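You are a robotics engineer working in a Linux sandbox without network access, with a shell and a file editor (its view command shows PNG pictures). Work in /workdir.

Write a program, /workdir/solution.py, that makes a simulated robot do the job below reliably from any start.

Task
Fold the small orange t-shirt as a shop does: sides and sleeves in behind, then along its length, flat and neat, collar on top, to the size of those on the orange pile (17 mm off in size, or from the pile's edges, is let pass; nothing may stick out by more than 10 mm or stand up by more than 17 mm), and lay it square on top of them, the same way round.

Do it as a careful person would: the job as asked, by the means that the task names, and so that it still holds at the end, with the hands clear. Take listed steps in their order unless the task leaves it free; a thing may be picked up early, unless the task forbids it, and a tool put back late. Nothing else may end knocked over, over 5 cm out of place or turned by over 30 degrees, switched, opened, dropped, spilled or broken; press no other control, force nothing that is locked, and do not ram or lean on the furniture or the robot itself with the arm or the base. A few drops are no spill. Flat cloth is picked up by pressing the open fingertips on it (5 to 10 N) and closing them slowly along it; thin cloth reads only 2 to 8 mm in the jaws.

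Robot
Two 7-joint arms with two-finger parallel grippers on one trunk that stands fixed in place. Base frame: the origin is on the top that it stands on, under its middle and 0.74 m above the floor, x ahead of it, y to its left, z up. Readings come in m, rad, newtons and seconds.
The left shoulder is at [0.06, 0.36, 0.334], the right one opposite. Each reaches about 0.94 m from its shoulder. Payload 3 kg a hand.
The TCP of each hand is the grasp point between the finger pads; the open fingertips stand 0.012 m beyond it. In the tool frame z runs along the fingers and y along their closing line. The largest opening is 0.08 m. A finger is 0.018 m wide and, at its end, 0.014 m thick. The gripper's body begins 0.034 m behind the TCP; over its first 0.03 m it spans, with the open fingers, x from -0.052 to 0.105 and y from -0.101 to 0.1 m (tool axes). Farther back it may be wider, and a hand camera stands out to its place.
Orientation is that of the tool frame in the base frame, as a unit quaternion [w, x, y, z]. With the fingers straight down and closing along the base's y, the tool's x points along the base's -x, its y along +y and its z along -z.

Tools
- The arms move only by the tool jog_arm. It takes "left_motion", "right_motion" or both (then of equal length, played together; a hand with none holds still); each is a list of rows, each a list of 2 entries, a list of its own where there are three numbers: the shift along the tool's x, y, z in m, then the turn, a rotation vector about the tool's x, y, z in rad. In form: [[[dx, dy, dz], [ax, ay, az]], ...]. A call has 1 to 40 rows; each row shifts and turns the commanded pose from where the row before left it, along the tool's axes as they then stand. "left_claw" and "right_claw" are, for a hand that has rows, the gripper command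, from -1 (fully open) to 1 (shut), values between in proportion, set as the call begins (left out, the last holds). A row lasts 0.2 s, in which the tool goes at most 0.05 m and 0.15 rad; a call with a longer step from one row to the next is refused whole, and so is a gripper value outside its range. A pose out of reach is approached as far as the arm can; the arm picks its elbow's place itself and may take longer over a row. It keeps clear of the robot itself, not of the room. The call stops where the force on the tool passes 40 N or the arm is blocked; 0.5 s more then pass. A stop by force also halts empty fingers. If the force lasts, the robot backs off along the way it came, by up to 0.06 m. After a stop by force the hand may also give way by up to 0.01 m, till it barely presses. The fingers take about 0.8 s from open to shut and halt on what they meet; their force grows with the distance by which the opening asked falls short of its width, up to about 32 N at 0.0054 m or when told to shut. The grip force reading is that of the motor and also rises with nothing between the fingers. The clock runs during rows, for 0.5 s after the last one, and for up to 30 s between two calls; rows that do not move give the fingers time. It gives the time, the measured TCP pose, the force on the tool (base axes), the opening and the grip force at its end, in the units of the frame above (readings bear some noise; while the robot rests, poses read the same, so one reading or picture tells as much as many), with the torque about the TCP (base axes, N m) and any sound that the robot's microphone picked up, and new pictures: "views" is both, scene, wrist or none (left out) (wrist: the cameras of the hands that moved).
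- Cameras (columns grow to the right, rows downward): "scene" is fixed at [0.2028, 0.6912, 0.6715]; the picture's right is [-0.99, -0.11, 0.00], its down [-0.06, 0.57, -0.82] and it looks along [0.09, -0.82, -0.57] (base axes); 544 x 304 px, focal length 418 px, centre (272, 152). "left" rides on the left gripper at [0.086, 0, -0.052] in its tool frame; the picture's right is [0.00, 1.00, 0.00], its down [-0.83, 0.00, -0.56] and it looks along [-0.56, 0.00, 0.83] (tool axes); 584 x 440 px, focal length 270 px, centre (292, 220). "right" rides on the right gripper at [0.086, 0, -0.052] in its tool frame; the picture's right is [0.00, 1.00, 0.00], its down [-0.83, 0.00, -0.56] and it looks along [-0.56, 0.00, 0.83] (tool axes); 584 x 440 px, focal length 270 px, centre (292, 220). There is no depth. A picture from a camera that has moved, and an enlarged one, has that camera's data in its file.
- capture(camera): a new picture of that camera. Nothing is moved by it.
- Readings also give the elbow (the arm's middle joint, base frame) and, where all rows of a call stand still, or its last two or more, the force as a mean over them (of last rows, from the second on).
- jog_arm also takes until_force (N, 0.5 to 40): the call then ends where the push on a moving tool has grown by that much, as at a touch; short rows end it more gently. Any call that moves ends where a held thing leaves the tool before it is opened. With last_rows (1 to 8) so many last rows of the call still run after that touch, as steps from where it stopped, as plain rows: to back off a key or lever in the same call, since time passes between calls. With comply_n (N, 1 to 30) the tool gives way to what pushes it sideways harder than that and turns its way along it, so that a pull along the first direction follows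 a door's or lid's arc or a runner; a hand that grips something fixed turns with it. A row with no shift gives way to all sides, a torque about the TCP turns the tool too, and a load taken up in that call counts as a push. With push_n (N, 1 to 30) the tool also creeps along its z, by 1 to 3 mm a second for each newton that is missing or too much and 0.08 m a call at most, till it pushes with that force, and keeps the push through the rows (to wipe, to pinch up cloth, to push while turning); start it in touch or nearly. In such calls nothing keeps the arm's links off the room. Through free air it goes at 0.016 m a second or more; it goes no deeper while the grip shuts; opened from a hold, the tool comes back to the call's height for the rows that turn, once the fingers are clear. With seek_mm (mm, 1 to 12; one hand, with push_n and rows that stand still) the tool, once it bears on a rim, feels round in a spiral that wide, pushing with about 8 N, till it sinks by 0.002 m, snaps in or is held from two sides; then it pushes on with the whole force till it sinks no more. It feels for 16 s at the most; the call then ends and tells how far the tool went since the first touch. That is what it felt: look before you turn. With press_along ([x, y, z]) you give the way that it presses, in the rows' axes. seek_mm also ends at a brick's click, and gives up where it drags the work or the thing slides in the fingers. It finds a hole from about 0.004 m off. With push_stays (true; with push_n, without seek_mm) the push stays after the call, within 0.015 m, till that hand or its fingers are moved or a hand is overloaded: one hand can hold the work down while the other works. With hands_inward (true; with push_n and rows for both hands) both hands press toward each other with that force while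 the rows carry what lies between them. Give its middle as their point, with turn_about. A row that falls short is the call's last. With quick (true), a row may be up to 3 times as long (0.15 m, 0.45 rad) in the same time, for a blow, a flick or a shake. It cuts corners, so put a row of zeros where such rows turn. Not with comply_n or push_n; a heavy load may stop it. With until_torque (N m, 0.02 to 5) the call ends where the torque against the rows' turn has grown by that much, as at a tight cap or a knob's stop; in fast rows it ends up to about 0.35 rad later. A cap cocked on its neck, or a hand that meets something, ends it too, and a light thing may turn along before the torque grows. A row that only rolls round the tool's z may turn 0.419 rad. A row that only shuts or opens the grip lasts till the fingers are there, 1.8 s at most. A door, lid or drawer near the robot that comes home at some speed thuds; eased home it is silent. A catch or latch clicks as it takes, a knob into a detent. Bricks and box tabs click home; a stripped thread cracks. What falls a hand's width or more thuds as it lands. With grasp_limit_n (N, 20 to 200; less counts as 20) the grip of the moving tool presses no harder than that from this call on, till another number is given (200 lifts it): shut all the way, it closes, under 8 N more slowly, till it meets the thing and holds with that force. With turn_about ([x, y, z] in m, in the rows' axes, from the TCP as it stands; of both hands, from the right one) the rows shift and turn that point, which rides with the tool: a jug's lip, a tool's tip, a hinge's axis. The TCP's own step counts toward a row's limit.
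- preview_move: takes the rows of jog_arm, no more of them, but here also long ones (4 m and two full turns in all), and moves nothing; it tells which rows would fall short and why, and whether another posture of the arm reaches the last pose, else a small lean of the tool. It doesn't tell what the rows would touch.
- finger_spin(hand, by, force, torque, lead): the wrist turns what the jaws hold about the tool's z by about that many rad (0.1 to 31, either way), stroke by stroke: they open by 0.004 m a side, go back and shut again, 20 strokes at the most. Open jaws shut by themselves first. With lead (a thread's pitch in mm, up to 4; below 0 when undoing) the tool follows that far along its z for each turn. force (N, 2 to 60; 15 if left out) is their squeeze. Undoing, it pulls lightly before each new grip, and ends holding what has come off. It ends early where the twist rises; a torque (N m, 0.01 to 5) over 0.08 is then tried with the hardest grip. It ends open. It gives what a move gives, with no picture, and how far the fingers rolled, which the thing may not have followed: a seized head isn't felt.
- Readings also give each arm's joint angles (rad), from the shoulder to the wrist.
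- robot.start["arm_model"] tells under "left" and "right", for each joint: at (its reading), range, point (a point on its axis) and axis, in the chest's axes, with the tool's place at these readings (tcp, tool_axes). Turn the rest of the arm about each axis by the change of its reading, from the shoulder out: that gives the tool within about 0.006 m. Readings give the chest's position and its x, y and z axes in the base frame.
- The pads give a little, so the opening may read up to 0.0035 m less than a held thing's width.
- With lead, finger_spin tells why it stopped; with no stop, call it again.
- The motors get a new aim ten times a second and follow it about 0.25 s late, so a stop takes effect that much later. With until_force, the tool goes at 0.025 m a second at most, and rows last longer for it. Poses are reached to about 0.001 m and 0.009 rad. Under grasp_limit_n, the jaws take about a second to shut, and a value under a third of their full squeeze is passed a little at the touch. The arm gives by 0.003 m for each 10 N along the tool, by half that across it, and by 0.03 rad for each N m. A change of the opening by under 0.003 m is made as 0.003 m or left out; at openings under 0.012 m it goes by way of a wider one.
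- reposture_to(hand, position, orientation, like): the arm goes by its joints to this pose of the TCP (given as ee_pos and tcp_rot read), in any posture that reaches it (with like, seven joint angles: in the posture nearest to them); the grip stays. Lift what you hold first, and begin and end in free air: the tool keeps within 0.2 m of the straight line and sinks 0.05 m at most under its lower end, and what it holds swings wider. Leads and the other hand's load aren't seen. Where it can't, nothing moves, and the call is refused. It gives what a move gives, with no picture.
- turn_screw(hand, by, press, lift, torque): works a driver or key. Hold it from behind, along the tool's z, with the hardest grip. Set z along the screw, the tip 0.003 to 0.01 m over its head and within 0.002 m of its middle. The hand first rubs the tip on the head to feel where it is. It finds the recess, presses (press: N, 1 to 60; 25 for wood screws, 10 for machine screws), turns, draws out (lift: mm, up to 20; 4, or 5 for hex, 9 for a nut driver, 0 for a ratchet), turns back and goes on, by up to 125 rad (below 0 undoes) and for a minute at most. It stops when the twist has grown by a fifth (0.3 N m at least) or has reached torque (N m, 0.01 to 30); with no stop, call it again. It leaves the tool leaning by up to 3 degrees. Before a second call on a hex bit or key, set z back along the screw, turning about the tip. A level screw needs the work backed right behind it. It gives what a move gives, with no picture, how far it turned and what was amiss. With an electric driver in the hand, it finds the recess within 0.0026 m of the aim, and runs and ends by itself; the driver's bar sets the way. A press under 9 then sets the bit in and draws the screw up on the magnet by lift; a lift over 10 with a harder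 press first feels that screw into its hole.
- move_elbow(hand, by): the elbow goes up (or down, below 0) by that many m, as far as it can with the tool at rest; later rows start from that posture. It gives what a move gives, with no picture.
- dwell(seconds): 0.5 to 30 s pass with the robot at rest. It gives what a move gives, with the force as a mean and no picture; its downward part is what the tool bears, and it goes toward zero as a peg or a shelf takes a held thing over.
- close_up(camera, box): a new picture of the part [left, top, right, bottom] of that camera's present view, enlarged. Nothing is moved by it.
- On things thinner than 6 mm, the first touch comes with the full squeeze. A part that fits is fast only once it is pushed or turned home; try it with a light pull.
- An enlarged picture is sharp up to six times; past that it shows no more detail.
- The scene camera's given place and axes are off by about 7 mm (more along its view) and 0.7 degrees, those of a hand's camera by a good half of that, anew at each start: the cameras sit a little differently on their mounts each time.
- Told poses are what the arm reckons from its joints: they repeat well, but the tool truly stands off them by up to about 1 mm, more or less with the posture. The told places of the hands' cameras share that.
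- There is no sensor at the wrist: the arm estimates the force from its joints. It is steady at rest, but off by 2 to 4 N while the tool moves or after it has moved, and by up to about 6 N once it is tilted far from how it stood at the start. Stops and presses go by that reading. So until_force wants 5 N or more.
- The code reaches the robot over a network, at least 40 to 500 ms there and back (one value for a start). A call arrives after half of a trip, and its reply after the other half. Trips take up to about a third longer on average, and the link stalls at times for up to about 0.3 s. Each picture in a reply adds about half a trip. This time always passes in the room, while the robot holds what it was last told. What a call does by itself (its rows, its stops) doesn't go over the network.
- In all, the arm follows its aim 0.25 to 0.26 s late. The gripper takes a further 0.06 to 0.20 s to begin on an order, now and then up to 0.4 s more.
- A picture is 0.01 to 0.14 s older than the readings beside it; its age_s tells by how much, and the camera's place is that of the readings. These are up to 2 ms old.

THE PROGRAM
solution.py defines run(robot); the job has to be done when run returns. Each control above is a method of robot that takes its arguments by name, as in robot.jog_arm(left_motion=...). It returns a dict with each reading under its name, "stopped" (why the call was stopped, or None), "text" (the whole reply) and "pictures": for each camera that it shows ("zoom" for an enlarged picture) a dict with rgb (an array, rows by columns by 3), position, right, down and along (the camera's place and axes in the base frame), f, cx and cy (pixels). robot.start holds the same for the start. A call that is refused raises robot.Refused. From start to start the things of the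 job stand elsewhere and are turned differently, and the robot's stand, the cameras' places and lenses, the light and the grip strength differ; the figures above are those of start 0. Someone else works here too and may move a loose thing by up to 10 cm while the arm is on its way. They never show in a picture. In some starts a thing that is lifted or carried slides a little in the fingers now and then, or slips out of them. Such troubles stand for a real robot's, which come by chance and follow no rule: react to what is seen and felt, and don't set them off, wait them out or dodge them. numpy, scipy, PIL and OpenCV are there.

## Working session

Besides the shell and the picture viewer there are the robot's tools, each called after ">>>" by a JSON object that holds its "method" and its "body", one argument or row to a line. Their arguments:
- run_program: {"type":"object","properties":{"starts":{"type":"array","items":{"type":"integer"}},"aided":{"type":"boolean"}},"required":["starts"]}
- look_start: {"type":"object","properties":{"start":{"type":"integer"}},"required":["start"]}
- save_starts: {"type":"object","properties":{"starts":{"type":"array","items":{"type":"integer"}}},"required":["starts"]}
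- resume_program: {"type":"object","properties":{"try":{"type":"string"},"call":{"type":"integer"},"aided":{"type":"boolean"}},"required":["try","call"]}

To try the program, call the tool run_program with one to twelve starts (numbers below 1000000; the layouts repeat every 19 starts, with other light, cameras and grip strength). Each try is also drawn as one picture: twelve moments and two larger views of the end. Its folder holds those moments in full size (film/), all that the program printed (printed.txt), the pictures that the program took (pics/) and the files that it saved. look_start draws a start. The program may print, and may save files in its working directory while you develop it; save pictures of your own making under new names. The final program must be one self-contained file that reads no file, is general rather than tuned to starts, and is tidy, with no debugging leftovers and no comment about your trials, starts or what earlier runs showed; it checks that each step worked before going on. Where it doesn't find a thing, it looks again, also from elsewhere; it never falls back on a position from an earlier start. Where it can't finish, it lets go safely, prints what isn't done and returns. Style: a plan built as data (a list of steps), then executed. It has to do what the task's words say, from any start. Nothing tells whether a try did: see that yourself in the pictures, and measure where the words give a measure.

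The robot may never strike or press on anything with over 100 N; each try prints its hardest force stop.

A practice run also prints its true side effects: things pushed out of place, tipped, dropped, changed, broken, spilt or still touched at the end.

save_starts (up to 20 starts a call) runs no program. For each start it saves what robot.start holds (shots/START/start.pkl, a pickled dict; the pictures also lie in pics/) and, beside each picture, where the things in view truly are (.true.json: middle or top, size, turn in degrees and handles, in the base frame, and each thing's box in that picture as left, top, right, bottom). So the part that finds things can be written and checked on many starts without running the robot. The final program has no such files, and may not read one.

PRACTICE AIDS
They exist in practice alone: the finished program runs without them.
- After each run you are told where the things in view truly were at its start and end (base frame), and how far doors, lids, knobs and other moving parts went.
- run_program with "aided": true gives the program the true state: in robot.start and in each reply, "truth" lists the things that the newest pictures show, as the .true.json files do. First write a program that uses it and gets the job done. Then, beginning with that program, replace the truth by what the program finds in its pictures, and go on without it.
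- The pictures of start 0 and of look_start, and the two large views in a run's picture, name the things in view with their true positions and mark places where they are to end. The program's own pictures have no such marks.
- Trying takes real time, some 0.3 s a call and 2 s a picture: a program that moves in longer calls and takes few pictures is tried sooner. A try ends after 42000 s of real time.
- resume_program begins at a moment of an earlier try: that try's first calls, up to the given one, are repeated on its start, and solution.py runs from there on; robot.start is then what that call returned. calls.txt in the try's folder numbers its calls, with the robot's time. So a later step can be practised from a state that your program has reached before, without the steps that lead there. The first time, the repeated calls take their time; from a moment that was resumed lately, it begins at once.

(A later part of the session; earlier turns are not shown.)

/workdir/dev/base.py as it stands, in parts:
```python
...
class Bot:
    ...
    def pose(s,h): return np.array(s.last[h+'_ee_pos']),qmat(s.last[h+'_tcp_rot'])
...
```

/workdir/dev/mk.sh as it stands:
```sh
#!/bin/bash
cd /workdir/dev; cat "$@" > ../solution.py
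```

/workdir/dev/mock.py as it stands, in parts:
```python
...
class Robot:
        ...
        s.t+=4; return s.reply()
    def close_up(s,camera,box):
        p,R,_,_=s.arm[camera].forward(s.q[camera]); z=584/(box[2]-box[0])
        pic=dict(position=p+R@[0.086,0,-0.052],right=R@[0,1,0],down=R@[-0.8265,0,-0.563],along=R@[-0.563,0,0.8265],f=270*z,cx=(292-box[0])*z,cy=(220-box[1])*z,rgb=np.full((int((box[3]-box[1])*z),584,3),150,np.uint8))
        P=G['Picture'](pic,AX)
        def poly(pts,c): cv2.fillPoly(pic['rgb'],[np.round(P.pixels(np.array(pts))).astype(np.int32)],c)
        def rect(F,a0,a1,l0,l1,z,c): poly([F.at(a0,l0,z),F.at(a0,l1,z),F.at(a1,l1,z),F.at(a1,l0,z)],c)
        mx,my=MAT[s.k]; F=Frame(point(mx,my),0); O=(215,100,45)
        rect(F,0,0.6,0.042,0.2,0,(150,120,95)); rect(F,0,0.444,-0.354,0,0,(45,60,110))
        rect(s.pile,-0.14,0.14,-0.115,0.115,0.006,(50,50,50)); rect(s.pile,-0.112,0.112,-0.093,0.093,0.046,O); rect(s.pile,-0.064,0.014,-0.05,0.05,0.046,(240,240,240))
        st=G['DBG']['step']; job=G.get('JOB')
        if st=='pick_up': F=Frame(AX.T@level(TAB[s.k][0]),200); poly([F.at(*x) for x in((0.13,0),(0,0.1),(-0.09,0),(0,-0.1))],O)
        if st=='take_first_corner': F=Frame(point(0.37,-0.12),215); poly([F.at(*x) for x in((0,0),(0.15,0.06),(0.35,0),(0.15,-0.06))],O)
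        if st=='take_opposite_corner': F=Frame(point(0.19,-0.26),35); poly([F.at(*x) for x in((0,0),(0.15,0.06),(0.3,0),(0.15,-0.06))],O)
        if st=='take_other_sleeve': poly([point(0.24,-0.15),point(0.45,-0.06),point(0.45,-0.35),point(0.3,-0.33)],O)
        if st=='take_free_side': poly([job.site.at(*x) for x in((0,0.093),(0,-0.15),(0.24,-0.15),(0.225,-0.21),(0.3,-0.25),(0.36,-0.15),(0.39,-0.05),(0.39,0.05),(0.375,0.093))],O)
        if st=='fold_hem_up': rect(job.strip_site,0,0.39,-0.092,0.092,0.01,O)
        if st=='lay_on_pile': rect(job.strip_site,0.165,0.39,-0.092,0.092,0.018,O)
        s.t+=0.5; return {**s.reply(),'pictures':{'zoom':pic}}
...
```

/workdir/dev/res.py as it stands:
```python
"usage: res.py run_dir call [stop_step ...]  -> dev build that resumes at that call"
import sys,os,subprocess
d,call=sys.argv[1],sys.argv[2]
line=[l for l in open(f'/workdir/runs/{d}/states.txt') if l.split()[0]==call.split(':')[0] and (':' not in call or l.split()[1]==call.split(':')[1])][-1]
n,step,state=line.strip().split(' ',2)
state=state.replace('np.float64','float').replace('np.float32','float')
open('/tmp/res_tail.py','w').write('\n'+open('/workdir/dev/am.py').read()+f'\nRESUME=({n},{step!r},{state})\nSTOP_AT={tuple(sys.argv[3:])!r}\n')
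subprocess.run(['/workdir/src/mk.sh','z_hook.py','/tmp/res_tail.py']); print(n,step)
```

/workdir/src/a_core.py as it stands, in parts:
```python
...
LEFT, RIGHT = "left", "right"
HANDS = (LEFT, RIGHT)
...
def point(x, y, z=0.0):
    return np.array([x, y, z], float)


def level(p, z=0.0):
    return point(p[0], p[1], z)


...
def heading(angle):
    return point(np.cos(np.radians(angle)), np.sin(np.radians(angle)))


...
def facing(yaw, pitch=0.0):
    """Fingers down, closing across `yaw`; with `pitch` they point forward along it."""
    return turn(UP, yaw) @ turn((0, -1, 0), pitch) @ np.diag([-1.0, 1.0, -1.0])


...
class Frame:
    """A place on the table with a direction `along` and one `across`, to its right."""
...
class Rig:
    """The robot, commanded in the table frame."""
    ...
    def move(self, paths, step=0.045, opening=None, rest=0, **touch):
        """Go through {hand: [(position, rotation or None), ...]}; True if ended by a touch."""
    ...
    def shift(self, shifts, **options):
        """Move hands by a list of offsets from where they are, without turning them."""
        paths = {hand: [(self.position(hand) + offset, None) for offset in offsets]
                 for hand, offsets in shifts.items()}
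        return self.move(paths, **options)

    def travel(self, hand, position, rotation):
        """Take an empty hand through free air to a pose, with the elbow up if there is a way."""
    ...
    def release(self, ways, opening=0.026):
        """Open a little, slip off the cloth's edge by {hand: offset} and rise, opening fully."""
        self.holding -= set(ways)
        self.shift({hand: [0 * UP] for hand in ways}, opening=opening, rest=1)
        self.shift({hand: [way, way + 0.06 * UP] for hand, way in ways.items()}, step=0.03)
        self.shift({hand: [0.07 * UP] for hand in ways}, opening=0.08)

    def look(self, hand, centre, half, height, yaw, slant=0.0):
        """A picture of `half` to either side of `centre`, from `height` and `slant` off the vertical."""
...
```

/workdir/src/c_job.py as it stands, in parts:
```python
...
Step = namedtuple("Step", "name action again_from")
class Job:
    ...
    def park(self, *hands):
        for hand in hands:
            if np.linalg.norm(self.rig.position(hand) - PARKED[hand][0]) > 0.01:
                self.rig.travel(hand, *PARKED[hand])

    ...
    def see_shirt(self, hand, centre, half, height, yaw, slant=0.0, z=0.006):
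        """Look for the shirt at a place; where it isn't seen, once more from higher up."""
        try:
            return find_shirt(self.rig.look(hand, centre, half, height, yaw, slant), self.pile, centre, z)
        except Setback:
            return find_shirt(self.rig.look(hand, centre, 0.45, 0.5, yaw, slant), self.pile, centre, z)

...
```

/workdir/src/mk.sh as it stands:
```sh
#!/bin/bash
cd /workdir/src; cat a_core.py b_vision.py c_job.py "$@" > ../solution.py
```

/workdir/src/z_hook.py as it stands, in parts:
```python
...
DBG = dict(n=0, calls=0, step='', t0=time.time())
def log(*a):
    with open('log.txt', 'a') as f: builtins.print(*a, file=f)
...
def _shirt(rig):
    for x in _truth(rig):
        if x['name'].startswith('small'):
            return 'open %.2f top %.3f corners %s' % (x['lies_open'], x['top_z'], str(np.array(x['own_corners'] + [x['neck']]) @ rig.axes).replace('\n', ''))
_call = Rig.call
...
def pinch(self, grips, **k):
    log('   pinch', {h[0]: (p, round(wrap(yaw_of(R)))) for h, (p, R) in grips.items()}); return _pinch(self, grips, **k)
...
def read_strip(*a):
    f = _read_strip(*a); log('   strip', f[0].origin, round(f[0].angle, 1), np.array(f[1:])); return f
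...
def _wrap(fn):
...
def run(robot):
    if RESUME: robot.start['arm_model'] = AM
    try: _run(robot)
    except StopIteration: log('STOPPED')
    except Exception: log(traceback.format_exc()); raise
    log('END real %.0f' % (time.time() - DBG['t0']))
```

View /tmp/v.png

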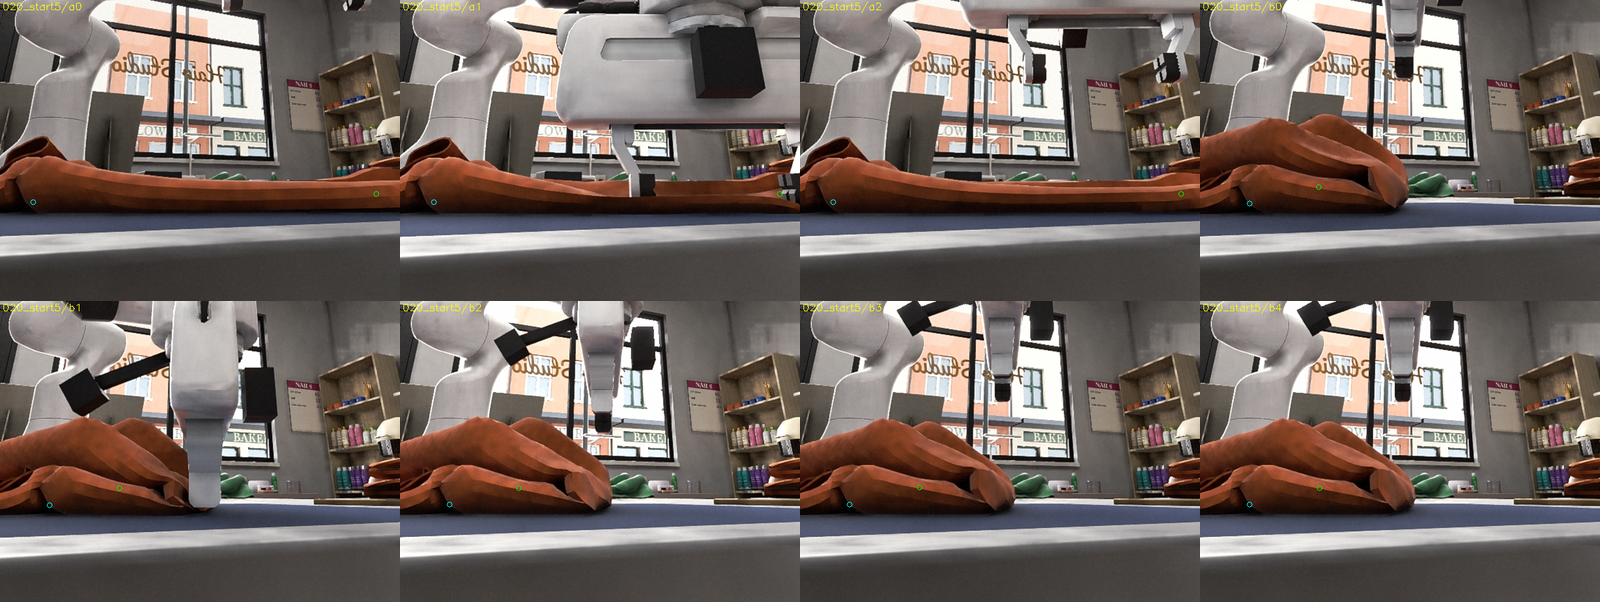

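```bash
cd /workdir; cat > src/x1.py <<'E'

# ---- experiment: transfer by the collar end with both hands
def snap(job, name, cam='scene', box=None):
    DBG['n'] += 1; rig = job.rig
    r = _call(rig, 'capture', camera=cam) if box is None else _call(rig, 'close_up', camera=cam, box=box); DBG['calls'] += 1
    pickle.dump(dict(pic=next(iter(r['pictures'].values())), truth=r.get('truth'), axes=rig.axes), open('%02d_%s.pkl' % (DBG['n'], name), 'wb')); log('   snap', name, _shirt(rig))
def side_view(job, name, centre, yaw, hand=RIGHT, dist=0.27, z=0.1):
    R = facing(yaw, 50); cam = level(centre, z) - dist * heading(yaw)
    try: job.rig.travel(hand, cam - R @ Rig.CAMERA, R); snap(job, name, hand, [120, 60, 464, 320])
    except Setback as e: log('   side view failed', e)
_rf = read_flat
def read_flat(job, shirt): return _rf(job, shirt)._replace(fault='')

def fold_hem_up(job):
    rig = job.rig
    job.park(RIGHT)
    shirt = job.see_shirt(LEFT, job.strip_site.at(0.2, 0), 0.26, 0.42, -90, z=0.01)
    frame, length, width = read_strip(shirt, job.strip_site, 0.39)
    hands = {LEFT: (0.066, 10), RIGHT: (-0.066, 18)}
    def grips(frame, along, z):
        return {hand: (frame.at(along, across, z), facing(frame.angle + 90 * np.sign(across), lean)) for hand, (across, lean) in hands.items()}
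    for hand, (place, rotation) in grips(frame, 0.006, 0.13).items():
        rig.travel(hand, place + 0.05 * np.sign(hands[hand][0]) * frame.across, rotation)
    rig.pinch(grips(frame, 0.004, 0.003), opening=0.04)
    collar = frame.at(length, 0)
    new = Frame(point(0, 0), frame.angle + 14)
    new = Frame(collar - (length + 0.085) * new.along + 0.02 * new.across, new.angle)
    log('   new', new.origin, new.angle)
    poses = [grips(frame, 0.004, 0.04), grips(new, 0.042, 0.095)]
    fold = length - 0.233
    end = 2 * fold - 0.04
    radius = fold - 0.024
    for part in np.linspace(0, 1, 9)[2:]:
        poses.append(grips(new, fold - radius * np.cos(np.pi * part) + (end - fold - radius) * part, 0.016 + 0.78 * radius * np.sin(np.pi * part) + 0.026 * part))
    rig.move({hand: [pose[hand] for pose in poses] for hand in HANDS}, step=0.03)
    snap(job, 'folded', 'right')
    rig.release({hand: 0.012 * new.along for hand in HANDS})
    rig.shift({LEFT: [-0.12 * new.along], RIGHT: [-0.06 * new.along - 0.1 * new.across]})
    job.packet = Frame(new.at(fold, 0), new.angle)
    side_view(job, 'side', job.packet.at(0.11, 0), job.packet.angle - 90)
    job.park(RIGHT)

MODE = 'collar'
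def lay_on_pile(job):
    rig, pile = job.rig, job.pile
    shirt = job.see_shirt(LEFT, job.packet.at(0.11, 0), 0.19, 0.32, -90, z=0.015)
    frame, length, width = read_strip(shirt, job.packet, job.pile.length)
    half = 0.076
    hands = {LEFT: -1, RIGHT: 1}
    def grips(frame, along, z, flip=1, leans=(10, 10)):
        return {hand: (frame.at(along, flip * side * half, z), facing(frame.angle + 90 * side * flip, lean)) for (hand, side), lean in zip(hands.items(), leans)}
    def go(poses, **k): rig.move({hand: [pose[hand] for pose in poses] for hand in HANDS}, **k)
    at = length - 0.03 if MODE == 'collar' else 0.008
    up = grips(frame, at, 0.14)
    rig.travel(LEFT, up[LEFT][0] - 0.03 * frame.across + 0.08 * frame.along * -1, up[LEFT][1])
    rig.travel(RIGHT, up[RIGHT][0] + 0.03 * frame.along, up[RIGHT][1])
    rig.pinch(grips(frame, at, 0.004), opening=0.056)
    snap(job, 'pinched', 'right')
    P = pile.frame; end = pile.length / 2
    if MODE == 'collar':
        go([grips(frame, at - 0.02, 0.08), grips(frame, at - 0.08, 0.17), grips(frame, at - 0.15, 0.23), grips(frame, at - 0.18, 0.29)], step=0.03)
        snap(job, 'lifted')
        mid = Frame((frame.at(at - 0.18, 0) + P.at(-end, 0)) / 2, (frame.angle + P.angle + 180) / 2)
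        go([grips(mid, 0, 0.3), grips(P, -end, 0.29, -1, (10, 15))], step=0.03, rest=2)
        snap(job, 'above')
        go([grips(P, along, z, -1, (10, 15)) for along, z in ((-end, 0.255), (0.04 - end, 0.235), (0.1 - end, 0.2), (0.15 - end, 0.15), (end - 0.05, 0.11), (end - 0.042, 0.085))], step=0.02)
        snap(job, 'laid'); snap(job, 'laid', 'right')
        rig.release({hand: 0.02 * P.along for hand in HANDS}, opening=0.034)
    else:
        go([grips(frame, 0.03, 0.08), grips(frame, 0.08, 0.18), grips(frame, 0.1, 0.25), grips(frame, 0.05, 0.31)], step=0.03)
        snap(job, 'lifted')
        mid = Frame((frame.at(0.05, 0) + P.at(end, 0)) / 2, (frame.angle + P.angle + 180) / 2)
        go([grips(mid, 0, 0.32), grips(P, end, 0.31, -1, (10, 15))], step=0.03, rest=2)
        snap(job, 'above')
        go([grips(P, along, z, -1, (10, 15)) for along, z in ((end, 0.28), (end - 0.04, 0.25), (end - 0.1, 0.205), (end - 0.16, 0.15), (0.035 - end, 0.11), (0.028 - end, 0.085))], step=0.02)
        snap(job, 'laid'); snap(job, 'laid', 'right')
        rig.release({hand: -0.02 * P.along for hand in HANDS}, opening=0.04)
    rig.shift({RIGHT: [point(-0.15, -0.1, 0.0)]})

def check_pile(job):
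    frame = job.pile.frame
    job.park(RIGHT)
    job.rig.look(LEFT, frame.origin, 0.2, 0.36, frame.angle - 90)
    job.park(LEFT)
    side_view(job, 'side', frame.origin, frame.angle - 90, z=0.12)
def let_go(job): raise StopIteration
PLAN = [Step(s.name, _wrap(globals()[s.action.__name__]), s.again_from) if s.action.__name__ in ('fold_hem_up', 'lay_on_pile', 'check_pile') else s for s in PLAN]
E
cd src; ./mk.sh z_hook.py x1.py; cd ..; python3 - <<'E'
s=open('/workdir/dev/mock.py').read()
s=s.replace("    def close_up(s,camera,box):","    def capture(s,camera): return s.close_up('left',[0,0,584,440])\n    def close_up(s,camera,box):")
s=s.replace("rect(job.strip_site,0,0.39,-0.092,0.092,0.01,O)","rect(job.strip_site,0,0.425,-0.092,0.092,0.01,O)").replace("rect(job.strip_site,0.165,0.39,-0.092,0.092,0.018,O)","rect(job.packet,0,0.23,-0.092,0.092,0.018,O)")
open('/workdir/dev/mock.py','w').write(s)
s=open('/workdir/dev/res.py').read()
s=s.replace("subprocess.run(['/workdir/src/mk.sh','z_hook.py','/tmp/res_tail.py'])","subprocess.run(['/workdir/src/mk.sh','z_hook.py',*os.environ.get('X','').split(),'/tmp/res_tail.py'])")
open('/workdir/dev/res.py','w').write(s)
E
python3 dev/mock.py 0 | cut -c1-200; tail -32 /tmp/mock/log.txt | cut -c1-220
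```

```text
  no IK lay_on_pile right [ 0.081 -0.128  0.14 ]
  no IK check_pile right [ 0.354 -0.128  0.152]
0 t=290
    ('lay_flat', 'rpole') (0.017, 58, [0.21, 0.04, 0.19], [0.97, 0.22, 0.5, 2.22, -0.15, 0.74, 1.08])
    ('fold_hem_up', 'arms') (-0.004, 84, [0.37, -0.2, 0.15], [0.79, 0.39, 0.09, 2.03, 0.39, 0.81, -2.0])
    ('fold_hem_up', 'llim') (-0.076, 92, [0.27, -0.09, 0.17], [0.85, -0.51, 0.06, 3.11, -0.09, 0.37, 0.44])
    ('return_board', 'llim') (-0.076, 93, [0.27, -0.09, 0.17], [0.85, -0.51, 0.06, 3.11, -0.09, 0.37, 0.44])
    ('lay_on_pile', 'rlim') (-0.05, 107, [0.06, -0.32, 0.21], [0.3, -0.84, 0.6, 3.09, 0.48, 0.8, 0.54])
    ('lay_on_pile', 'rpole') (-0.009, 111, [0.11, -0.12, 0.02], [-0.86, -0.5, 2.44, 2.68, 0.81, 0.24, 1.37])
    ('lay_on_pile', 'arms') (-0.006, 113, [0.28, -0.08, 0.29], [-0.5, -0.39, 1.66, 2.11, 0.25, 1.03, 1.57])
    ('check_pile', 'rlim') (-1.877, 128, [0.25, -0.28, 0.19], [4.74, -0.1, -4.04, 2.36, 3.73, -0.2, -3.75])
   flat [ 0.447 -0.173  0.   ] 163.1 [ 0.002 -0.145] [ 0.296 -0.242] 
   pinch {'l': (array([ 0.388, -0.299,  0.   ]), -17), 'r': (array([ 0.102, -0.312,  0.   ]), -17)}
   touch 71 ('l', array([ 0.388, -0.299,  0.017]), 0.003, [0, 0, 0]) ('r', array([ 0.102, -0.312,  0.017]), 0.003, [0, 0, 0]) gap 0.286
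STEP fold_second_side call 71 t=161 real 1 ('l', 0.003) ('r', 0.003)
STEP fold_hem_up call 75 t=170 real 1
   pic 09_fold_hem_up None
   strip [ 0.444 -0.242  0.   ] 180.0 [0.424 0.184]
   pinch {'l': (array([ 0.44 , -0.176,  0.003]), -90), 'r': (array([ 0.44 , -0.308,  0.003]), 90)}
   touch 84 ('l', array([ 0.44 , -0.176,  0.02 ]), 0.003, [0, 0, 0]) ('r', array([ 0.44 , -0.308,  0.02 ]), 0.003, [0, 0, 0]) gap 0.132
   new [ 0.509 -0.099  0.   ] 194.0
   snap folded None
   snap side None
STEP return_board call 93 t=210 real 1
   pic 12_return_board None
   touch 98 ('l', array([ 0.823, -0.045,  0.016]), 0.08, [0, 0, 0]) gap 0.969
   pic 13_return_board None
   pic 14_return_board None
STEP lay_on_pile call 104 t=238 real 1
   pic 15_lay_on_pile None
   strip [ 0.325 -0.146  0.   ] 194.0 [0.232 0.185]
   pinch {'l': (array([ 0.147, -0.269,  0.004]), 104), 'r': (array([ 0.11 , -0.121,  0.004]), -76)}
   touch 112 ('l', array([ 0.147, -0.269,  0.021]), 0.003, [0, 0, 0]) ('r', array([ 0.11 , -0.121,  0.021]), 0.003, [0, 0, 0]) gap 0.152
   snap pinched None
   snap lifted None
   snap above None
   snap laid None
   snap laid None
STEP check_pile call 124 t=273 real 1
   pic 21_check_pile None
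   snap side None
PRINT The shirt is folded and lies on the pile.
END real 1
```

```bash
cd /workdir; ls; ls src dev runs; cat src/mk.sh; cat src/a_core.py
```

```text
dev
mont.py
pics
runs
shots
solution.py
src
start0
tr.py
dev:
am.py
base.py
e1.py
e10.py
e11.py
e12.py
e13.py
e14.py
e2.py
e3.py
e4.py
e5.py
e6.py
e7.py
e8.py
e9.py
fitq.py
kin.py
lay.py
lg.sh
mk.sh
mock.py
ov.py
pv.py
res.py
tab.py
tv.py
tvis.py
v2.py
vw.py

runs:
002_start1
003_start4
004_start4
005_start0
005_start1
005_start10
005_start11
005_start12
005_start2
005_start3
005_start5
005_start6
005_start7
005_start8
005_start9
006_start7
007_start11
007_start2
007_start4
007_start5
007_start7
007_start9
008_start11
008_start2
008_start4
008_start5
008_start7
008_start9
009_start5
010_start13
010_start14
010_start15
010_start16
010_start17
010_start18
011_start5
012_start2
013_start5
014_start5
015_start5
016_start5
017_start0
017_start12
017_start13
017_start18
017_start6
017_start8
018_start12
018_start13
018_start18
019_start5
020_start5
021_start2
022_start0
022_start15
022_start18
022_start2
022_start3
022_start5

src:
a_core.py
b_vision.py
c_job.py
mk.sh
t_reach.py
x1.py
z_hook.py
#!/bin/bash
cd /workdir/src; cat a_core.py b_vision.py c_job.py "$@" > ../solution.py
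"""Fold a t-shirt as a shop does and lay it on the pile of folded ones.

Positions are in the table frame: the base frame turned so that x runs along the working
mat, away from the robot, and y across it, away from the table's open edge. Lengths are in
metres and angles in degrees. The job is the list PLAN at the end of the file.
"""
from collections import namedtuple

import cv2
import numpy as np
from scipy import ndimage
from scipy.spatial.transform import Rotation
from scipy.stats import theilslopes

LEFT, RIGHT = "left", "right"
HANDS = (LEFT, RIGHT)
UP = np.array([0.0, 0.0, 1.0])
STILL = [[0.0, 0.0, 0.0], [0.0, 0.0, 0.0]]


class Setback(Exception):
    """A step did not work."""


# ---------------------------------------------------------------- geometry

def point(x, y, z=0.0):
    return np.array([x, y, z], float)


def level(p, z=0.0):
    return point(p[0], p[1], z)


def span(v):
    return float(np.hypot(v[0], v[1]))


def heading(angle):
    return point(np.cos(np.radians(angle)), np.sin(np.radians(angle)))


def bearing(v):
    return float(np.degrees(np.arctan2(v[1], v[0])))


def wrap(angle, period=360.0):
    return (angle + period / 2) % period - period / 2


def turn(axis, angle):
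    return Rotation.from_rotvec(np.radians(angle) * np.asarray(axis, float)).as_matrix()


def facing(yaw, pitch=0.0):
    """Fingers down, closing across `yaw`; with `pitch` they point forward along it."""
    return turn(UP, yaw) @ turn((0, -1, 0), pitch) @ np.diag([-1.0, 1.0, -1.0])


def leaning(rotation, toward, angle):
    """The same hand with its wrist tipped toward a horizontal direction."""
    return turn(np.cross(UP, toward), angle) @ rotation


def yaw_of(rotation):
    return bearing(rotation[:, 1]) - 90.0


def closing_yaw(direction, near):
    """Of the two yaws that close the fingers along a direction, the one next to `near`."""
    return near + wrap(bearing(direction) - 90 - near, 180)


class Frame:
    """A place on the table with a direction `along` and one `across`, to its right."""

    def __init__(self, origin, angle):
        self.origin, self.angle = level(origin), angle
        self.along, self.across = heading(angle), heading(angle - 90)

    def at(self, along, across, z=0.0):
        return self.origin + along * self.along + across * self.across + z * UP

    def local(self, points):
        offset = np.asarray(points)[..., :2] - self.origin[:2]
        return offset @ self.along[:2], offset @ self.across[:2]


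# ---------------------------------------------------------------- the arms

class Arm:
    """Kinematics of one arm in the base frame, to choose postures with the elbow up."""

    def __init__(self, model, chest):
        self.rest = np.array(model["at"])
        self.low, self.high = np.array(model["range"]).T
        self.points = np.array(model["point"]) + chest
        self.axes = np.array(model["axis"], float)
        self.axes /= np.linalg.norm(self.axes, axis=1)[:, None]
        self.tcp = np.array(model["tcp"]) + chest
        self.tool = Rotation.from_matrix(np.array(model["tool_axes"]).T).as_matrix()
        self.shoulder = self.points[0]

    def forward(self, joints):
        turns = Rotation.from_rotvec(self.axes * (joints - self.rest)[:, None]).as_matrix()
        rotation, shift, points, axes = np.eye(3), np.zeros(3), [], []
        for step, pivot, axis in zip(turns, self.points, self.axes):
            points.append(rotation @ pivot + shift)
            axes.append(rotation @ axis)
            shift = shift + rotation @ (pivot - step @ pivot)
            rotation = rotation @ step
        return rotation @ self.tcp + shift, rotation @ self.tool, np.array(points), np.array(axes)

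    def posture(self, position, rotation):
        """Joint angles for a pose with the upper arm untwisted, or None where it is out of reach."""
        azimuth = np.radians(bearing(position - self.shoulder))
        free = [0, 1, 3, 4, 5, 6]
        for wrist in (-0.8, -2.6, 1.0):
            joints = np.array([-azimuth, 0.2, 0.0, 2.2, 0.0, 0.6, wrist])
            for _ in range(60):
                tcp, tool, points, axes = self.forward(joints)
                error = np.r_[position - tcp, Rotation.from_matrix(rotation @ tool.T).as_rotvec()]
                if np.abs(error).max() < 5e-4:
                    return joints
                jacobian = np.vstack([np.cross(axes, tcp - points).T, axes.T])[:, free]
                step = jacobian.T @ np.linalg.solve(jacobian @ jacobian.T + 1e-5 * np.eye(6), error)
                joints[free] += step * 0.4 / max(np.abs(step).max(), 0.4)
                joints = np.clip(joints, self.low + 0.04, self.high - 0.04)
        return None


class Rig:
    """The robot, commanded in the table frame."""

    FINGERTIP = 0.012                    # beyond the TCP
    WRIST = 0.207                        # behind the TCP
    WRIST_REACH = (0.325, 0.76)          # from the shoulder
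    CAMERA = point(0.086, 0.0, -0.052)   # in the tool frame
    CAMERA_PITCH = -23.0                 # keeps the fingers out of the middle of a top view

    def __init__(self, robot, table_angle):
        self.robot, self.now = robot, dict(robot.start)
        self.axes = turn(UP, table_angle)
        self.holding = set()
        chest = np.array(self.now["chest position"])
        self.arms = {hand: Arm(self.now["arm_model"][hand], chest) for hand in HANDS}

    def call(self, tool, **arguments):
        try:
            reply = getattr(self.robot, tool)(**arguments)
        except self.robot.Refused as refusal:
            raise Setback(f"{tool} was refused: {refusal}") from refusal
        self.now.update(reply)
        return reply

    def position(self, hand):
        return self.axes.T @ np.array(self.now[hand + "_ee_pos"])

    def rotation(self, hand):
        return self.axes.T @ Rotation.from_quat(np.roll(self.now[hand + "_tcp_rot"], -1)).as_matrix()

    def shoulder(self, hand):
        return self.axes.T @ self.arms[hand].shoulder

    def within_reach(self, hand, position, rotation):
        """The rotation, tipped as little as needed to keep the wrist in the arm's range."""
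        outward = heading(bearing(position - self.shoulder(hand)))
        for angle in sorted(range(-60, 40, 3), key=abs):
            tipped = leaning(rotation, outward, angle)
            reach = np.linalg.norm(position - self.WRIST * tipped[:, 2] - self.shoulder(hand))
            if self.WRIST_REACH[0] <= reach <= self.WRIST_REACH[1]:
                return tipped
        return rotation

    def rows(self, paths, step):
        """jog_arm rows that take the hands through their poses in time with each other."""
        legs = {}
        for hand, poses in paths.items():
            position, rotation = self.position(hand), self.rotation(hand)
            legs[hand] = []
            for goal, aim in poses:
                aim = rotation if aim is None else self.within_reach(hand, goal, aim)
                twist = Rotation.from_matrix(rotation.T @ aim).as_rotvec()
                legs[hand].append((rotation, goal - position, twist))
                position, rotation = goal, aim
        rows = {hand: [] for hand in paths}
        for together in zip(*legs.values()):
            count = 1 + int(max(max(np.linalg.norm(shift) / step, np.linalg.norm(twist) / 0.14)
                                for _, shift, twist in together))
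            for hand, (rotation, shift, twist) in zip(legs, together):
                for done in range(count):
                    tool = rotation @ Rotation.from_rotvec(twist * done / count).as_matrix()
                    rows[hand].append([(tool.T @ shift / count).tolist(), (twist / count).tolist()])
        return rows

    def move(self, paths, step=0.045, opening=None, rest=0, **touch):
        """Go through {hand: [(position, rotation or None), ...]}; True if ended by a touch."""
        rows = {hand: part + [STILL] * rest for hand, part in self.rows(paths, step).items()}
        claws = {} if opening is None else {hand + "_claw": 1 - opening / 0.04 for hand in paths}
        for first in range(0, len(next(iter(rows.values()))), 40):
            motions = {hand + "_motion": part[first:first + 40] for hand, part in rows.items()}
            stopped = self.call("jog_arm", **motions, **claws, **touch)["stopped"]
            self.check_grips()
            if stopped and touch:
                return True
            if stopped:
                raise Setback(f"the arm was stopped: {stopped}")
        for hand, poses in paths.items():
            if not touch and np.linalg.norm(self.position(hand) - poses[-1][0]) > 0.03:
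                raise Setback(f"the {hand} hand did not get to its place")
        return False

    def shift(self, shifts, **options):
        """Move hands by a list of offsets from where they are, without turning them."""
        paths = {hand: [(self.position(hand) + offset, None) for offset in offsets]
                 for hand, offsets in shifts.items()}
        return self.move(paths, **options)

    def travel(self, hand, position, rotation):
        """Take an empty hand through free air to a pose, with the elbow up if there is a way."""
        rotation = self.within_reach(hand, position, rotation)
        place, tool = self.axes @ position, self.axes @ rotation
        joints = self.arms[hand].posture(place, tool)
        orientation = np.roll(Rotation.from_matrix(tool).as_quat(), 1)
        like = {} if joints is None else {"like": joints.tolist()}
        try:
            reply = self.call("reposture_to", hand=hand, position=place.tolist(),
                              orientation=orientation.tolist(), **like)
        except Setback:
            self.move({hand: [(position, rotation)]})
            return
        if reply["stopped"]:
            raise Setback(f"the arm was stopped: {reply['stopped']}")

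    def check_grips(self):
        lost = {hand for hand in self.holding if self.now[hand + "_grip_width"] < 0.0006}
        self.holding -= lost
        if lost:
            raise Setback(f"no cloth in the {' and '.join(sorted(lost))} hand")

    def pinch(self, grips, opening=0.04):
        """Press open fingertips on the cloth at {hand: (place, rotation)} and shut them."""
        self.move({hand: [(place + 0.07 * UP, rotation)] for hand, (place, rotation) in grips.items()},
                  opening=opening)
        self.move({hand: [(place + 0.017 * UP, None)] for hand, (place, _) in grips.items()}, step=0.02)
        still = {hand + "_motion": [STILL] * 2 for hand in grips}
        self.call("jog_arm", **still, push_n=6)
        self.call("jog_arm", **still, **{hand + "_claw": 1 for hand in grips}, push_n=6)
        self.holding |= set(grips)
        self.check_grips()

    def release(self, ways, opening=0.026):
        """Open a little, slip off the cloth's edge by {hand: offset} and rise, opening fully."""
        self.holding -= set(ways)
        self.shift({hand: [0 * UP] for hand in ways}, opening=opening, rest=1)
        self.shift({hand: [way, way + 0.06 * UP] for hand, way in ways.items()}, step=0.03)
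        self.shift({hand: [0.07 * UP] for hand in ways}, opening=0.08)

    def look(self, hand, centre, half, height, yaw, slant=0.0):
        """A picture of `half` to either side of `centre`, from `height` and `slant` off the vertical."""
        rotation = facing(yaw, self.CAMERA_PITCH + slant)
        camera = level(centre, height) - height * np.tan(np.radians(slant)) * heading(yaw)
        self.travel(hand, camera - rotation @ self.CAMERA, rotation)
        wide = min(270 * half / height, 292)
        high = min(0.85 * wide, 168)
        box = [int(292 - wide), int(168 - high), int(292 + wide), int(168 + high)]
        return Picture(self.call("close_up", camera=hand, box=box)["pictures"]["zoom"], self.axes)
```

```bash
cd /workdir; cat src/b_vision.py
```

```text
# ---------------------------------------------------------------- seeing

GRID = 0.002                 # of the top views
PILE_TOP = 0.046

Pile = namedtuple("Pile", "frame length width")          # frame: its middle, toward the collars
Edge = namedtuple("Edge", "offset slope wobble")         # a straight side in a frame


def disc(radius):
    size = 2 * int(round(radius / GRID)) + 1
    return cv2.getStructuringElement(cv2.MORPH_ELLIPSE, (size, size))


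def opened(mask, radius):
    return cv2.morphologyEx(mask.astype(np.uint8), cv2.MORPH_OPEN, disc(radius)) > 0


def closed(mask, radius):
    return cv2.morphologyEx(mask.astype(np.uint8), cv2.MORPH_CLOSE, disc(radius),
                            borderType=cv2.BORDER_CONSTANT, borderValue=0) > 0


def patches(mask, least_area):
    """The connected parts of a mask, the largest first."""
    labels, _ = ndimage.label(mask)
    areas = np.bincount(labels.ravel())[1:] * GRID ** 2
    return [labels == index + 1 for index in np.argsort(-areas) if areas[index] >= least_area]


class Picture:
    """A camera picture with its camera's place in the table frame."""

    def __init__(self, data, axes):
        self.rgb, self.focal, self.centre = data["rgb"], data["f"], np.array([data["cx"], data["cy"]])
        self.position = axes.T @ np.array(data["position"])
        self.basis = axes.T @ np.array([data["right"], data["down"], data["along"]]).T

    def pixels(self, points):
        seen = (points - self.position) @ self.basis
        return self.centre + self.focal * seen[..., :2] / np.maximum(seen[..., 2:], 1e-3)


class TopView:
    """A picture redrawn to scale on a level plane, with its colours sorted."""

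    def __init__(self, picture, z):
        x, y = np.meshgrid(np.arange(-0.15, 1.0, GRID), np.arange(-0.65, 0.2, GRID), indexing="ij")
        self.picture, self.z = picture, z
        self.points = np.stack([x, y, np.full_like(x, z)], -1)
        pixels = (picture.pixels(self.points) - 0.5).astype(np.float32)
        smooth = cv2.GaussianBlur(picture.rgb, (0, 0), 0.7)
        self.rgb = cv2.remap(smooth, pixels[..., 0], pixels[..., 1], cv2.INTER_LINEAR)
        self.seen = np.all((pixels >= 0) & (pixels <= np.array(picture.rgb.shape[1::-1]) - 1), -1)
        red, green, blue = np.moveaxis(self.rgb.astype(np.float32) + 3, -1, 0)
        self.blueness = (blue - red) / (blue + red)
        self.orange = self.seen & ((red - green) / (red + green) > 0.19) & (self.blueness < -0.34)
        self.lightness = green + blue

    def cloth(self):
        """Orange cloth with its print, without specks."""
        return opened(ndimage.binary_fill_holes(self.orange), 0.004)

    def hidden_by(self, pile):
        """Where the pile appears in this view."""
        camera, mask = self.picture.position, np.zeros(self.seen.shape, np.uint8)
        corners = np.array([pile.frame.at(a * (pile.length / 2 + 0.012), b * (pile.width / 2 + 0.012), z)
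                            for a in (-1, 1) for b in (-1, 1) for z in (0.006, PILE_TOP)])
        shown = camera + (corners - camera) * (self.z - camera[2]) / (corners[:, 2:] - camera[2])
        cells = ((shown - self.points[0, 0])[:, 1::-1] / GRID).astype(np.int32)
        return cv2.fillConvexPoly(mask, cv2.convexHull(cells), 1) > 0


class Shape:
    """The outline of the shirt in a top view."""

    def __init__(self, view, mask):
        self.view, self.mask = view, mask
        self.points = view.points[mask][:, :2]
        self.middle = level(self.points.mean(0))

    def tip(self, direction, allowed=None):
        """The outermost point toward a direction, and the way that the cloth points there."""
        points = self.points if allowed is None else self.points[allowed]
        reach = points @ direction[:2]
        tip = points[reach > reach.max() - 0.003].mean(0)
        around = self.points[np.linalg.norm(self.points - tip, axis=1) < 0.05]
        return level(tip), heading(bearing(tip - around.mean(0)))

    def edge(self, frame, side, low, high):
        """The left (-1) or right (1) side between two distances along a frame."""
        along, across = frame.local(self.points)
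        stations = np.arange(low, high, 0.005)
        slices = [across[np.abs(along - station) < 0.0025] for station in stations]
        if min(len(part) for part in slices) == 0:
            raise Setback("the shirt does not lie where it should")
        outermost = np.array([side * (side * part).max() for part in slices])
        slope, offset = theilslopes(outermost, stations, method="joint")[:2]
        return Edge(offset, slope, np.abs(outermost - offset - slope * stations).max())

    def ends(self, frame, half_width):
        """Where the cloth begins and ends along a frame, within a band around its axis."""
        along, across = frame.local(self.points)
        slices = [along[np.abs(across - station) < 0.0025]
                  for station in np.arange(-half_width, half_width, 0.005)]
        if min(len(part) for part in slices) == 0:
            raise Setback("the shirt does not lie where it should")
        return (np.percentile([part.min() for part in slices], 35),
                np.percentile([part.max() for part in slices], 85))


def find_mat(picture):
    """The turn of the mat in the table frame, and y of the table's open edge beside it."""
    view = TopView(picture, 0.0)
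    lit = view.seen & (view.lightness > 30)
    blue = lit & (view.blueness > np.percentile(view.blueness[lit], 96) - 0.14)
    parts = patches(opened(blue, 0.008), 0.01)
    if not parts:
        raise Setback("the mat is not in view")
    points = view.points[np.any(parts, 0)][:, :2]
    angle = cv2.minAreaRect(points.astype(np.float32))[2]
    middle, rim = points[:, 0].mean(), points[:, 1].min()
    band = np.abs(view.points[:, 0, 0] - middle) < 0.1
    beyond = (view.points[0, :, 1] < rim - 0.012) & (view.points[0, :, 1] > rim - 0.08)
    profile = np.median(view.blueness[band][:, beyond], 0)
    drop = ndimage.gaussian_filter1d(profile, 1.5, order=1)
    return wrap(angle, 90), float(view.points[0, beyond, 1][np.argmax(drop)])


def find_pile(picture):
    """The folded shirts: an orange rectangle with white print near its fold, or None."""
    view = TopView(picture, PILE_TOP)
    cloth = ndimage.binary_fill_holes(closed(view.orange, 0.006))
    best, most = None, 0.002
    for core in patches(opened(cloth, 0.045), 0.015):
        mask = opened(cloth & (cv2.dilate(core.astype(np.uint8), disc(0.05)) > 0), 0.008)
        mask = max(patches(mask, 0.0), key=lambda part: (part & core).sum())
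        centre, size, angle = cv2.minAreaRect(view.points[mask][:, :2].astype(np.float32))
        white = mask & ~view.orange & (view.lightness > 1.6 * np.median(view.lightness[mask]))
        boxy = mask.sum() * GRID ** 2 > 0.76 * size[0] * size[1] and max(size) < 0.29
        if boxy and white.sum() * GRID ** 2 > most:
            frame = Frame(centre, angle if size[0] > size[1] else angle + 90)
            if frame.local(view.points[white])[0].mean() > 0:
                frame = Frame(centre, frame.angle + 180)
            best, most = Pile(frame, max(size), min(size)), white.sum() * GRID ** 2
    return best


def find_shirt(picture, pile, near=None, z=0.006):
    """The loose shirt: the largest cloth beside the pile, or the one next to a place."""
    view = TopView(picture, z)
    cloth = view.cloth()
    if pile is not None:
        cloth &= ~view.hidden_by(pile)
    shapes = [Shape(view, part & cloth) for part in patches(closed(cloth, 0.018), 0.005)]
    shapes = [shape for shape in shapes if shape.middle[0] < 0.6 or pile is None]
    if not shapes:
        raise Setback("the shirt is not in view")
    if near is None:
        return shapes[0]
    return min(shapes, key=lambda shape: np.linalg.norm(shape.points - near[:2], axis=1).min())
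```

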